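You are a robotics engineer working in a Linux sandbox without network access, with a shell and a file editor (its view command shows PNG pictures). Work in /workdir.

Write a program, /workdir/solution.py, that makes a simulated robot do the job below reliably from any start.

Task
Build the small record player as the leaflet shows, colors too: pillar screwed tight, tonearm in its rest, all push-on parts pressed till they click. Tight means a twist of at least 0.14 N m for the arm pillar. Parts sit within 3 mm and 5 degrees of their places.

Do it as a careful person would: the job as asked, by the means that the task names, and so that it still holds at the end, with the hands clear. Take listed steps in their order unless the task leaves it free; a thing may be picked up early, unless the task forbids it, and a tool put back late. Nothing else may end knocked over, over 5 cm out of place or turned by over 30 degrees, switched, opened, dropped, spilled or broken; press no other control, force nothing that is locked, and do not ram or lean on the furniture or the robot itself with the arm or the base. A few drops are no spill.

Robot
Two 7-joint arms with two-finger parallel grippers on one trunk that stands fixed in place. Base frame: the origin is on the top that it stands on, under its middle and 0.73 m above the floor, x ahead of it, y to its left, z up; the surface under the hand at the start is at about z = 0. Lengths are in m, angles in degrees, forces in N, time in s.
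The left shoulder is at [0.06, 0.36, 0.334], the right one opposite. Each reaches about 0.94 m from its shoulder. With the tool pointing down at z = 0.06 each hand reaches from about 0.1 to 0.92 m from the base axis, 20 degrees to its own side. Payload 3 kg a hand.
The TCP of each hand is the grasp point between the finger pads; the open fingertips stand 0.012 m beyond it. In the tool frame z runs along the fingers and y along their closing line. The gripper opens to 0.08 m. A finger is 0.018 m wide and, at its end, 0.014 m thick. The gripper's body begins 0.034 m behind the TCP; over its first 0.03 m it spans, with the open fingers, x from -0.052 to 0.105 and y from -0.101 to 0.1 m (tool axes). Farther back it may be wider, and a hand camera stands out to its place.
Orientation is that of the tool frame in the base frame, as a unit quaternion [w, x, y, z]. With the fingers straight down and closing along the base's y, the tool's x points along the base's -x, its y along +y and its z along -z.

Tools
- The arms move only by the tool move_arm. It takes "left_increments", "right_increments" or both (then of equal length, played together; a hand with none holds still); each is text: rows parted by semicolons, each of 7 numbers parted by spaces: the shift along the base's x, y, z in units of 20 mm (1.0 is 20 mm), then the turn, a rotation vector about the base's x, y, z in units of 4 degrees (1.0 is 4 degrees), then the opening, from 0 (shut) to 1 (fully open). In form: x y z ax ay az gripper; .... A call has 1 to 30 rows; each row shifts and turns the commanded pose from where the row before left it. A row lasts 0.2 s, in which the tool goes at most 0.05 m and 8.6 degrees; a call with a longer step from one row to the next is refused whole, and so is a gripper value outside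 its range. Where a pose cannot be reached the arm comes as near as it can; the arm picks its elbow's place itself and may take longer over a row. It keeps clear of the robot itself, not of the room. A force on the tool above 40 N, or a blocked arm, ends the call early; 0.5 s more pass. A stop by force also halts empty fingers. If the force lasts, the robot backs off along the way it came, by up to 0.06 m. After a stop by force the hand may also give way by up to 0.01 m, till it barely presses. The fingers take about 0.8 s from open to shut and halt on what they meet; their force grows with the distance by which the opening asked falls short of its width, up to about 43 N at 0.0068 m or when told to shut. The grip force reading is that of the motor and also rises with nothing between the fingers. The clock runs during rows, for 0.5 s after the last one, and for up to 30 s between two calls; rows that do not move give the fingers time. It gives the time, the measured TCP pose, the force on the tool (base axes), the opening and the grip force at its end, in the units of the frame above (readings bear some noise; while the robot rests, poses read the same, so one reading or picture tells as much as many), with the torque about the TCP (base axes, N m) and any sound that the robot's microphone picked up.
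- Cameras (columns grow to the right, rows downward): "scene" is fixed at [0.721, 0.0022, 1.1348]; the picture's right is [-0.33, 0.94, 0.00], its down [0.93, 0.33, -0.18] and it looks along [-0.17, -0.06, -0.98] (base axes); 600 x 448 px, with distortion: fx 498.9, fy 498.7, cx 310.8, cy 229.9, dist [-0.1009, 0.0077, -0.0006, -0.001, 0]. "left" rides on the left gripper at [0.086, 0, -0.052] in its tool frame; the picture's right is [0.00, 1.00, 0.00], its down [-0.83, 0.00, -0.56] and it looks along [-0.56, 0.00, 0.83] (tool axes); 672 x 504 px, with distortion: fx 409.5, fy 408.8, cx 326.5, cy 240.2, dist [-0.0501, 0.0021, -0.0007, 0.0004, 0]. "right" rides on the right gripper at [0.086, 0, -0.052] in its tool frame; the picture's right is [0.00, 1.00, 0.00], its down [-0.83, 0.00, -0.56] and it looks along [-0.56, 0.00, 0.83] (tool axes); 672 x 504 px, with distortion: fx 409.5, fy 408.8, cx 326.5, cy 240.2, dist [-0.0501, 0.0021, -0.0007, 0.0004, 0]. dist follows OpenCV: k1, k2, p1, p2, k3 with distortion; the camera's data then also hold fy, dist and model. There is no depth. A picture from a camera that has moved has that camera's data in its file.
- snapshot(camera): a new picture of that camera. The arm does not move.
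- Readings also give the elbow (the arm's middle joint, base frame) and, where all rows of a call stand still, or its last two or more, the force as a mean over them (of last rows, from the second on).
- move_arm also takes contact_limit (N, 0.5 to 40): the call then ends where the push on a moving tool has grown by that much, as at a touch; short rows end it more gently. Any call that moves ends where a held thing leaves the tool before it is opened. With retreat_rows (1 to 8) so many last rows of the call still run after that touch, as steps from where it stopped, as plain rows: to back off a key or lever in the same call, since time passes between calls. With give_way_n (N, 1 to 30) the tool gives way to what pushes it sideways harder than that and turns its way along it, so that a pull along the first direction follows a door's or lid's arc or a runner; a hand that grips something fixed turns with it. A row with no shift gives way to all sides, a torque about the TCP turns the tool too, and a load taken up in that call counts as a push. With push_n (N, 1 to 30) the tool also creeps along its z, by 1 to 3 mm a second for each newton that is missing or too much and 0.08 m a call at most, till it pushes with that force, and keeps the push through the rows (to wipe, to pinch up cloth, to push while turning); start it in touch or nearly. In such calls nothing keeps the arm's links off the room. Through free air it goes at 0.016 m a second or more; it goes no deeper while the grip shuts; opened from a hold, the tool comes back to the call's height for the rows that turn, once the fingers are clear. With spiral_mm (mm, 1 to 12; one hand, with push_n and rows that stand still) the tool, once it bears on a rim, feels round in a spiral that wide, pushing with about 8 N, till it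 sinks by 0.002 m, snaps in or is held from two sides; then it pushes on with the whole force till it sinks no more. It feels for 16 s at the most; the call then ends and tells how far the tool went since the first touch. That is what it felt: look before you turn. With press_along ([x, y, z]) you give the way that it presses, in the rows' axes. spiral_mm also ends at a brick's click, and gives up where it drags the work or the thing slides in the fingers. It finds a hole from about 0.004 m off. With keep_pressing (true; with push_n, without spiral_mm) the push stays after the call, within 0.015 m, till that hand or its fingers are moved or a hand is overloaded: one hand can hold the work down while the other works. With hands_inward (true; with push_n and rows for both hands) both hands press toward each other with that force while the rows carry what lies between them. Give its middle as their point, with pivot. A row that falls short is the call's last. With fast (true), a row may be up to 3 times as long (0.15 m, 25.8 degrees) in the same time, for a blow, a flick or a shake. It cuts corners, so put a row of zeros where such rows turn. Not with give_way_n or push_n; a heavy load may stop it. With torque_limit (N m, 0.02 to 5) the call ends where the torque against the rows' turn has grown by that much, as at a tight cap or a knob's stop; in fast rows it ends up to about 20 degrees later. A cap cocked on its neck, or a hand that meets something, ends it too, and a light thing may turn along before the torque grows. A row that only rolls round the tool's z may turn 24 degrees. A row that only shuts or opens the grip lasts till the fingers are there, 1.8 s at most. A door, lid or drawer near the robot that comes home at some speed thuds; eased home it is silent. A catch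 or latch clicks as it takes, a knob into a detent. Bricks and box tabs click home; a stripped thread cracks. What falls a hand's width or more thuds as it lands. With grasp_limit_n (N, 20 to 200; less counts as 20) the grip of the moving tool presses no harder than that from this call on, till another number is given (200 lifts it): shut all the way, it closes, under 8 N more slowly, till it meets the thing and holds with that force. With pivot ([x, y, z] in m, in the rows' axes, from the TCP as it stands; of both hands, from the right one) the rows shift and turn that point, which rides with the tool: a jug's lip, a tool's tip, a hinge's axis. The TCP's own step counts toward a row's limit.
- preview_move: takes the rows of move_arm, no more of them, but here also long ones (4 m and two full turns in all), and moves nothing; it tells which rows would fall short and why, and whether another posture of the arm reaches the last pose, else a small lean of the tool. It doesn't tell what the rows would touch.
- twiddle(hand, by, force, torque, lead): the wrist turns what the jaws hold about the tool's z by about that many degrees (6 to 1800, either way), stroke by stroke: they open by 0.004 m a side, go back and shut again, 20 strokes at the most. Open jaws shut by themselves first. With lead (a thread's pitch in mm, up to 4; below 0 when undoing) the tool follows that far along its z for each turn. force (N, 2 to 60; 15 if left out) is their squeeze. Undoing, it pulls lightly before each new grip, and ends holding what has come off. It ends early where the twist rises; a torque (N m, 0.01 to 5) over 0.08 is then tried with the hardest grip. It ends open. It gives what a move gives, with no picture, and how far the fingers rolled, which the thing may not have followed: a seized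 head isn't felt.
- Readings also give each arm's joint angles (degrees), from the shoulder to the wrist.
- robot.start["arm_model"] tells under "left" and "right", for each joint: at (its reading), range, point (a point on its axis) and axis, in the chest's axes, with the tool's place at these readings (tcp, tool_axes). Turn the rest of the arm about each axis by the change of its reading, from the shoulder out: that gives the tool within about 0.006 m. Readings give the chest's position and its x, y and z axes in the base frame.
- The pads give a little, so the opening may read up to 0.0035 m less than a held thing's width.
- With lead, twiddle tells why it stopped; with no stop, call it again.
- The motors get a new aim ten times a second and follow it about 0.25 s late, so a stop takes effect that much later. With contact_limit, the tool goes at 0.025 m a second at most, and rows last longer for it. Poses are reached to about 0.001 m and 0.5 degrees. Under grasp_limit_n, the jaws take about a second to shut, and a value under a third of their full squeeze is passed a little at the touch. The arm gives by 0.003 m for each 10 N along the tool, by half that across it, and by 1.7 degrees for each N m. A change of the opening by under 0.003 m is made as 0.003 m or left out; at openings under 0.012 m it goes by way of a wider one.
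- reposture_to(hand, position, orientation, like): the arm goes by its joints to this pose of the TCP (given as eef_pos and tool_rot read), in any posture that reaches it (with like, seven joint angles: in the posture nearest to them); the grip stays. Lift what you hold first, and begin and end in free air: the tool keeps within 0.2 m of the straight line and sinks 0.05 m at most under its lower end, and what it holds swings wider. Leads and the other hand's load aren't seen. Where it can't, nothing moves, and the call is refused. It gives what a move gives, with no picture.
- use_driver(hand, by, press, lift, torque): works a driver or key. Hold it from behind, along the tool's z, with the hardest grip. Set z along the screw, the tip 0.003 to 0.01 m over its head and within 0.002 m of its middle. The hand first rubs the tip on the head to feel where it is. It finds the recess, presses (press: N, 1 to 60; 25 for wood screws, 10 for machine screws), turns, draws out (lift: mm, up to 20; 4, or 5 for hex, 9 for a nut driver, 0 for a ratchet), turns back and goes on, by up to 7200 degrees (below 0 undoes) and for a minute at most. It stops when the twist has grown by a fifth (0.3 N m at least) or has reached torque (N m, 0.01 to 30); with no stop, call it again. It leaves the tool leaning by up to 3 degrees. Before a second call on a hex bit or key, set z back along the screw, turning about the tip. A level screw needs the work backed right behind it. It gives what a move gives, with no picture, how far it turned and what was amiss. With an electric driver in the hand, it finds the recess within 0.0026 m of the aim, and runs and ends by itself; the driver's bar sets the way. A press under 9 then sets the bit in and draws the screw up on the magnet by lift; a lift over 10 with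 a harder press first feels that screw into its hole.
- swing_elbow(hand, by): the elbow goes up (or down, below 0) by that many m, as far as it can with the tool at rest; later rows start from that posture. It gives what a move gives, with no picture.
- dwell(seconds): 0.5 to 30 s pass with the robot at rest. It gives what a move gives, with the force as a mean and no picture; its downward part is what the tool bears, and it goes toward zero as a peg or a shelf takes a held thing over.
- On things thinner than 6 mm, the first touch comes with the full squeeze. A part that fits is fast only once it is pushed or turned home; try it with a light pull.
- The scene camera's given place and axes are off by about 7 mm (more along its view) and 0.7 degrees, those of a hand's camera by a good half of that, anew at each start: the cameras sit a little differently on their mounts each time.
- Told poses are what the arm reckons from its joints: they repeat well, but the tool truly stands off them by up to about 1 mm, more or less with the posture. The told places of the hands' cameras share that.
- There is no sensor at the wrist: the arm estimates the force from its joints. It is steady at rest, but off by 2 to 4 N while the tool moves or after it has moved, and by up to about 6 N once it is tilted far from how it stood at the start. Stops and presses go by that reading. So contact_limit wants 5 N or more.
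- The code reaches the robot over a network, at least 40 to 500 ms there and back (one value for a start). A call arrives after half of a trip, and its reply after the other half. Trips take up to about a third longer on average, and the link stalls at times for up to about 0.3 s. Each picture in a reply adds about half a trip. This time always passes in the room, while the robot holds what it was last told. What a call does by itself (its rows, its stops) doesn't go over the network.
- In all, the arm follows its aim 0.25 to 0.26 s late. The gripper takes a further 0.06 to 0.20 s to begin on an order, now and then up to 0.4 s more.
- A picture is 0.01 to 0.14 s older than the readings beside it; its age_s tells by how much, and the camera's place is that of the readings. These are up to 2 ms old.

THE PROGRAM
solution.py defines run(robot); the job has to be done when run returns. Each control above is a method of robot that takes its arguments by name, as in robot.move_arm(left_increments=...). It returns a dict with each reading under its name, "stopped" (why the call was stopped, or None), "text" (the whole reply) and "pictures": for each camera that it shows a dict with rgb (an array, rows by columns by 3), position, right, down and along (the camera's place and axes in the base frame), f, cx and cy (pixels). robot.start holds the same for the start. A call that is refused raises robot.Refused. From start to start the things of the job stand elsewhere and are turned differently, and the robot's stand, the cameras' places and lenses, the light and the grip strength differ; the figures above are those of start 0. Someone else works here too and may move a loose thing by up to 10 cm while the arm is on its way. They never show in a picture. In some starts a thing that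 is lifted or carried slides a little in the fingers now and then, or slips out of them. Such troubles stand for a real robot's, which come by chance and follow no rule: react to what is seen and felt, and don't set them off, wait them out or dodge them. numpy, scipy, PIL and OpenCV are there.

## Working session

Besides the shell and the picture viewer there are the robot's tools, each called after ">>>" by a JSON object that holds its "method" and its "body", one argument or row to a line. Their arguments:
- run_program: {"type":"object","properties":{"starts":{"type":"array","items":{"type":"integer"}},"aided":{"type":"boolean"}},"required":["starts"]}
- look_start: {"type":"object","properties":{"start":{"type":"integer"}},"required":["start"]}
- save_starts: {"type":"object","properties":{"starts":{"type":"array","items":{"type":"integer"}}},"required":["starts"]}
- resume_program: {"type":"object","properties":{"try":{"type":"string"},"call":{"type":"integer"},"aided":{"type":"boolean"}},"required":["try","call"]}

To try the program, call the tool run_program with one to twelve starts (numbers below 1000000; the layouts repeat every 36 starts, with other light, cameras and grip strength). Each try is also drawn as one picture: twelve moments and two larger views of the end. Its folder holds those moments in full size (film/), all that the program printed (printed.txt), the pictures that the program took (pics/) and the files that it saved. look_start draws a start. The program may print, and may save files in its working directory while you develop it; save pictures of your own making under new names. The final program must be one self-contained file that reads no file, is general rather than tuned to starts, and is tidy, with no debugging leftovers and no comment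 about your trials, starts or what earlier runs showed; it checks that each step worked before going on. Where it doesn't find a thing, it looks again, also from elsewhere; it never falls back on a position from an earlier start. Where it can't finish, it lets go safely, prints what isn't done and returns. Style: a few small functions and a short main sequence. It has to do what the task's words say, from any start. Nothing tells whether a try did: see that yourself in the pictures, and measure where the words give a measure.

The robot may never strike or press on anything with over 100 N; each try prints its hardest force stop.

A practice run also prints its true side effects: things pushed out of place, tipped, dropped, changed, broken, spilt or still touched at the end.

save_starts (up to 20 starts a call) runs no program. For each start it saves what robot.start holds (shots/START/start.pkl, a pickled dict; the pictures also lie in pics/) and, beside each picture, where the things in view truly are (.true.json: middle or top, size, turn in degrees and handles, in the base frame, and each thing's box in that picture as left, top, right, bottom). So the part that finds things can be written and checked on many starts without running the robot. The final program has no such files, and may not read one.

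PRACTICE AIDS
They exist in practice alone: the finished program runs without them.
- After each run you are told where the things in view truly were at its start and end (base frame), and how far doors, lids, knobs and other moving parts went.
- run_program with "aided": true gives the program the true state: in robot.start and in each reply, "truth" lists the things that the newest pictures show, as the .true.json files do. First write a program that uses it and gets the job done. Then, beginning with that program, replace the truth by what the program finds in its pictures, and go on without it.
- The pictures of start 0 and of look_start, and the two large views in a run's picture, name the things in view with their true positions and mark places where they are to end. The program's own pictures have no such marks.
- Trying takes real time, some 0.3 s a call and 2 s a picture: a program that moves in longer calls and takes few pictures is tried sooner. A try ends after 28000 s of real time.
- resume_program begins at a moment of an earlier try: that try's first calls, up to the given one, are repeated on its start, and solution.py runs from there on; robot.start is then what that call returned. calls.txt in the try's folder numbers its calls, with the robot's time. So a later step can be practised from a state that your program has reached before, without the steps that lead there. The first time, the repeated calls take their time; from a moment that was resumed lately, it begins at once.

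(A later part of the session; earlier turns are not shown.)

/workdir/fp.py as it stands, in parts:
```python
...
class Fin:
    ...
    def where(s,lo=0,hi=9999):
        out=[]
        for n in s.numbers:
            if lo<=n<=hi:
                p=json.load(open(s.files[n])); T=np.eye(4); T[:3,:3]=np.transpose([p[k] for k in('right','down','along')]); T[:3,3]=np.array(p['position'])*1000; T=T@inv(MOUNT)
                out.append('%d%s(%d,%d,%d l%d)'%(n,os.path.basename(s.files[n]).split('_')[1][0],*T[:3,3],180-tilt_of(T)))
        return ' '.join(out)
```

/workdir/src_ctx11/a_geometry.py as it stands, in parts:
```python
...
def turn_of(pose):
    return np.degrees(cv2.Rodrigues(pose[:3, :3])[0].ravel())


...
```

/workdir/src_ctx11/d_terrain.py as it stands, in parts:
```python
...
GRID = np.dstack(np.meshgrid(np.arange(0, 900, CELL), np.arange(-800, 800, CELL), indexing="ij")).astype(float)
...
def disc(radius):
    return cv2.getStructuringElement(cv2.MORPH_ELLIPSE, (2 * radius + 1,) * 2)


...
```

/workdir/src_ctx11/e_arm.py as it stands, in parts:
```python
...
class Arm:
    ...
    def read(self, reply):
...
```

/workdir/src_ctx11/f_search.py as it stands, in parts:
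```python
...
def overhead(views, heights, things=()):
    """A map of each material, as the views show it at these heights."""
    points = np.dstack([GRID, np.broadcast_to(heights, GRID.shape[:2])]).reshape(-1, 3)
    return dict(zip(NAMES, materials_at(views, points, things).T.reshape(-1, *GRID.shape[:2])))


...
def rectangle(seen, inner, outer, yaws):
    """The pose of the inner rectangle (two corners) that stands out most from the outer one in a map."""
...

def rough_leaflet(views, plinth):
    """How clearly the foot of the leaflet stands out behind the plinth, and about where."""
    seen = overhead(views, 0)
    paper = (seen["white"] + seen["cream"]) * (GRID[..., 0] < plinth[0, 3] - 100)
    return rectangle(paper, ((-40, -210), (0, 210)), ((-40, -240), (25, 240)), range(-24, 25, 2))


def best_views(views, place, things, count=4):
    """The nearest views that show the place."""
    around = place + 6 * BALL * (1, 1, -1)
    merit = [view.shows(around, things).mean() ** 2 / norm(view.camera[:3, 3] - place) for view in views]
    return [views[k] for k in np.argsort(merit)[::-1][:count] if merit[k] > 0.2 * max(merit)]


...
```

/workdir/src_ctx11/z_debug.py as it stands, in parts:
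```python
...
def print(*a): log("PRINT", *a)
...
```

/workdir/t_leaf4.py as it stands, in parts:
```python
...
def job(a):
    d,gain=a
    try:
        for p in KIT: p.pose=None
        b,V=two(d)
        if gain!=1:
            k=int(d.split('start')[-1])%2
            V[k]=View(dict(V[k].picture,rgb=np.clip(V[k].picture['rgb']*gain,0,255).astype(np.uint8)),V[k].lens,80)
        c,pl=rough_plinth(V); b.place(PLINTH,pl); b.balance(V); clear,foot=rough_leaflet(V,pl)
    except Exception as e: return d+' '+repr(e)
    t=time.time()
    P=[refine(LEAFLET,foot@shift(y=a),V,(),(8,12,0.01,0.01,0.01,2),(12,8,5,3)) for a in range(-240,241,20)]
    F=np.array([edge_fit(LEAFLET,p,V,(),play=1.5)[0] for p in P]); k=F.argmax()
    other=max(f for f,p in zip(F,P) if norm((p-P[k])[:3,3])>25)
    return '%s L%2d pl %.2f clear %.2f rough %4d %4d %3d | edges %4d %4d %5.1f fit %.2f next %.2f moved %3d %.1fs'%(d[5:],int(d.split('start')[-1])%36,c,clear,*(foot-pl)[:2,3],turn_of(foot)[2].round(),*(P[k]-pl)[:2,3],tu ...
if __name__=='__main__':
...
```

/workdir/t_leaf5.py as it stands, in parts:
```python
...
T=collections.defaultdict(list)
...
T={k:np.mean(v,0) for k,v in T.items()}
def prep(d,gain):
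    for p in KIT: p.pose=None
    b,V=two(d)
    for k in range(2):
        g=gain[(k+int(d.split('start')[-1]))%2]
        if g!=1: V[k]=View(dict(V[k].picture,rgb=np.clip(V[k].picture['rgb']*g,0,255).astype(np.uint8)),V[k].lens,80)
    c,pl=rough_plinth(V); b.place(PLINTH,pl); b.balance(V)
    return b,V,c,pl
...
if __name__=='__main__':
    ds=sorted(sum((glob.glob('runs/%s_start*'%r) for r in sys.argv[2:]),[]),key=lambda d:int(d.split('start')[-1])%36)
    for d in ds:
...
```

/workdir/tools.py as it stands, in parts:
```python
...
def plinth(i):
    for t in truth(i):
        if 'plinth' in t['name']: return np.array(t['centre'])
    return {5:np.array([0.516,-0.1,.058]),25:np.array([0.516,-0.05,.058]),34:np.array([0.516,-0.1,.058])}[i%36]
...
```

```bash
cd /workdir && export OMP_NUM_THREADS=1 OPENBLAS_NUM_THREADS=1 && python - <<'E'
f='src/f_search.py'; s=open(f).read()
old=s[s.index('def rough_leaflet('):s.index('def best_views(')]
new='''def rough_leaflet(views, plinth):
    """How clearly the foot of the leaflet stands out behind the board, and about where.

    White counts only near the printed pictures, since the bare table looks white in glare."""
    seen, offsets = overhead(views, 0), GRID - plinth[:2, 3]
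    behind = (offsets[..., 0] < -100) & (np.abs(offsets[..., 1]) < 400)
    ink = (seen["teal"] + seen["mat"]) * behind
    paper = (seen["white"] + seen["cream"] + ink) * behind * cv2.dilate(cv2.blur(ink, (3, 3)), disc(15))
    return rectangle(paper, ((-40, -210), (0, 210)), ((-40, -240), (25, 240)), range(-24, 25, 2))


'''
open(f,'w').write(s.replace(old,new))
E
cat > t_leaf6.py <<'E'
from t_leaf5 import *
for gain,runs in (((1,1),'013 015 016 017 018 019 020 023 024 025 033 034'),((1.45,1),'020 023 025 033 034'),((1,1.45),'020 023 025 033 034'),((1.3,1.3),'023 025 033 034'),((0.55,0.7),'023 025 033 034')):
    E=[]
    for d in sorted(sum((glob.glob('runs/%s_start*'%r) for r in runs.split()),[])):
        L=int(d.split('start')[-1])%36
        try: b,V,c,pl=prep(d,gain)
        except Exception as e: print(' skip',d,repr(e)[:60]); continue
        clear,P=rough_leaflet(V,pl); e=np.r_[(P-pl)[:2,3],turn_of(P)[2]]-T[L]; E.append([clear,*abs(e)])
        if abs(e[0])>12 or abs(e[1])>18 or abs(e[2])>4 or clear<0.55: print(' ',d,L,'pl %.2f clear %.2f'%(c,clear),e.round(),flush=True)
    E=np.array(E); print(gain,len(E),'least clear %.2f'%E[:,0].min(),'worst',E[:,1:].max(0).round(),flush=True)
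E
python t_leaf6.py
```

```text
(1, 1) 114 least clear 0.71 worst [ 8. 18.  2.]
  runs/020_start289 1 pl 0.78 clear 0.51 [ 6. 33. -1.]
  runs/033_start329 5 pl 0.76 clear 0.66 [ 0. 24.  0.]
(1.45, 1) 50 least clear 0.51 worst [ 7. 33.  2.]
  runs/020_start288 0 pl 0.89 clear 0.62 [-3. 23.  1.]
  runs/025_start310 22 pl 0.75 clear 0.64 [-8. 82.  2.]
  runs/033_start324 0 pl 0.88 clear 0.50 [ 3. 19. -1.]
  runs/034_start340 16 pl 0.60 clear 0.37 [-8. 66. -0.]
(1, 1.45) 50 least clear 0.37 worst [ 8. 82.  3.]
  runs/025_start310 22 pl 0.83 clear 0.66 [-4. 48.  2.]
  runs/033_start329 5 pl 0.73 clear 0.79 [ 0. 24.  0.]
Still running in the background as job /tmp/bash_jobs.1000/7f1d9ec1fceb (pid 27209).
```

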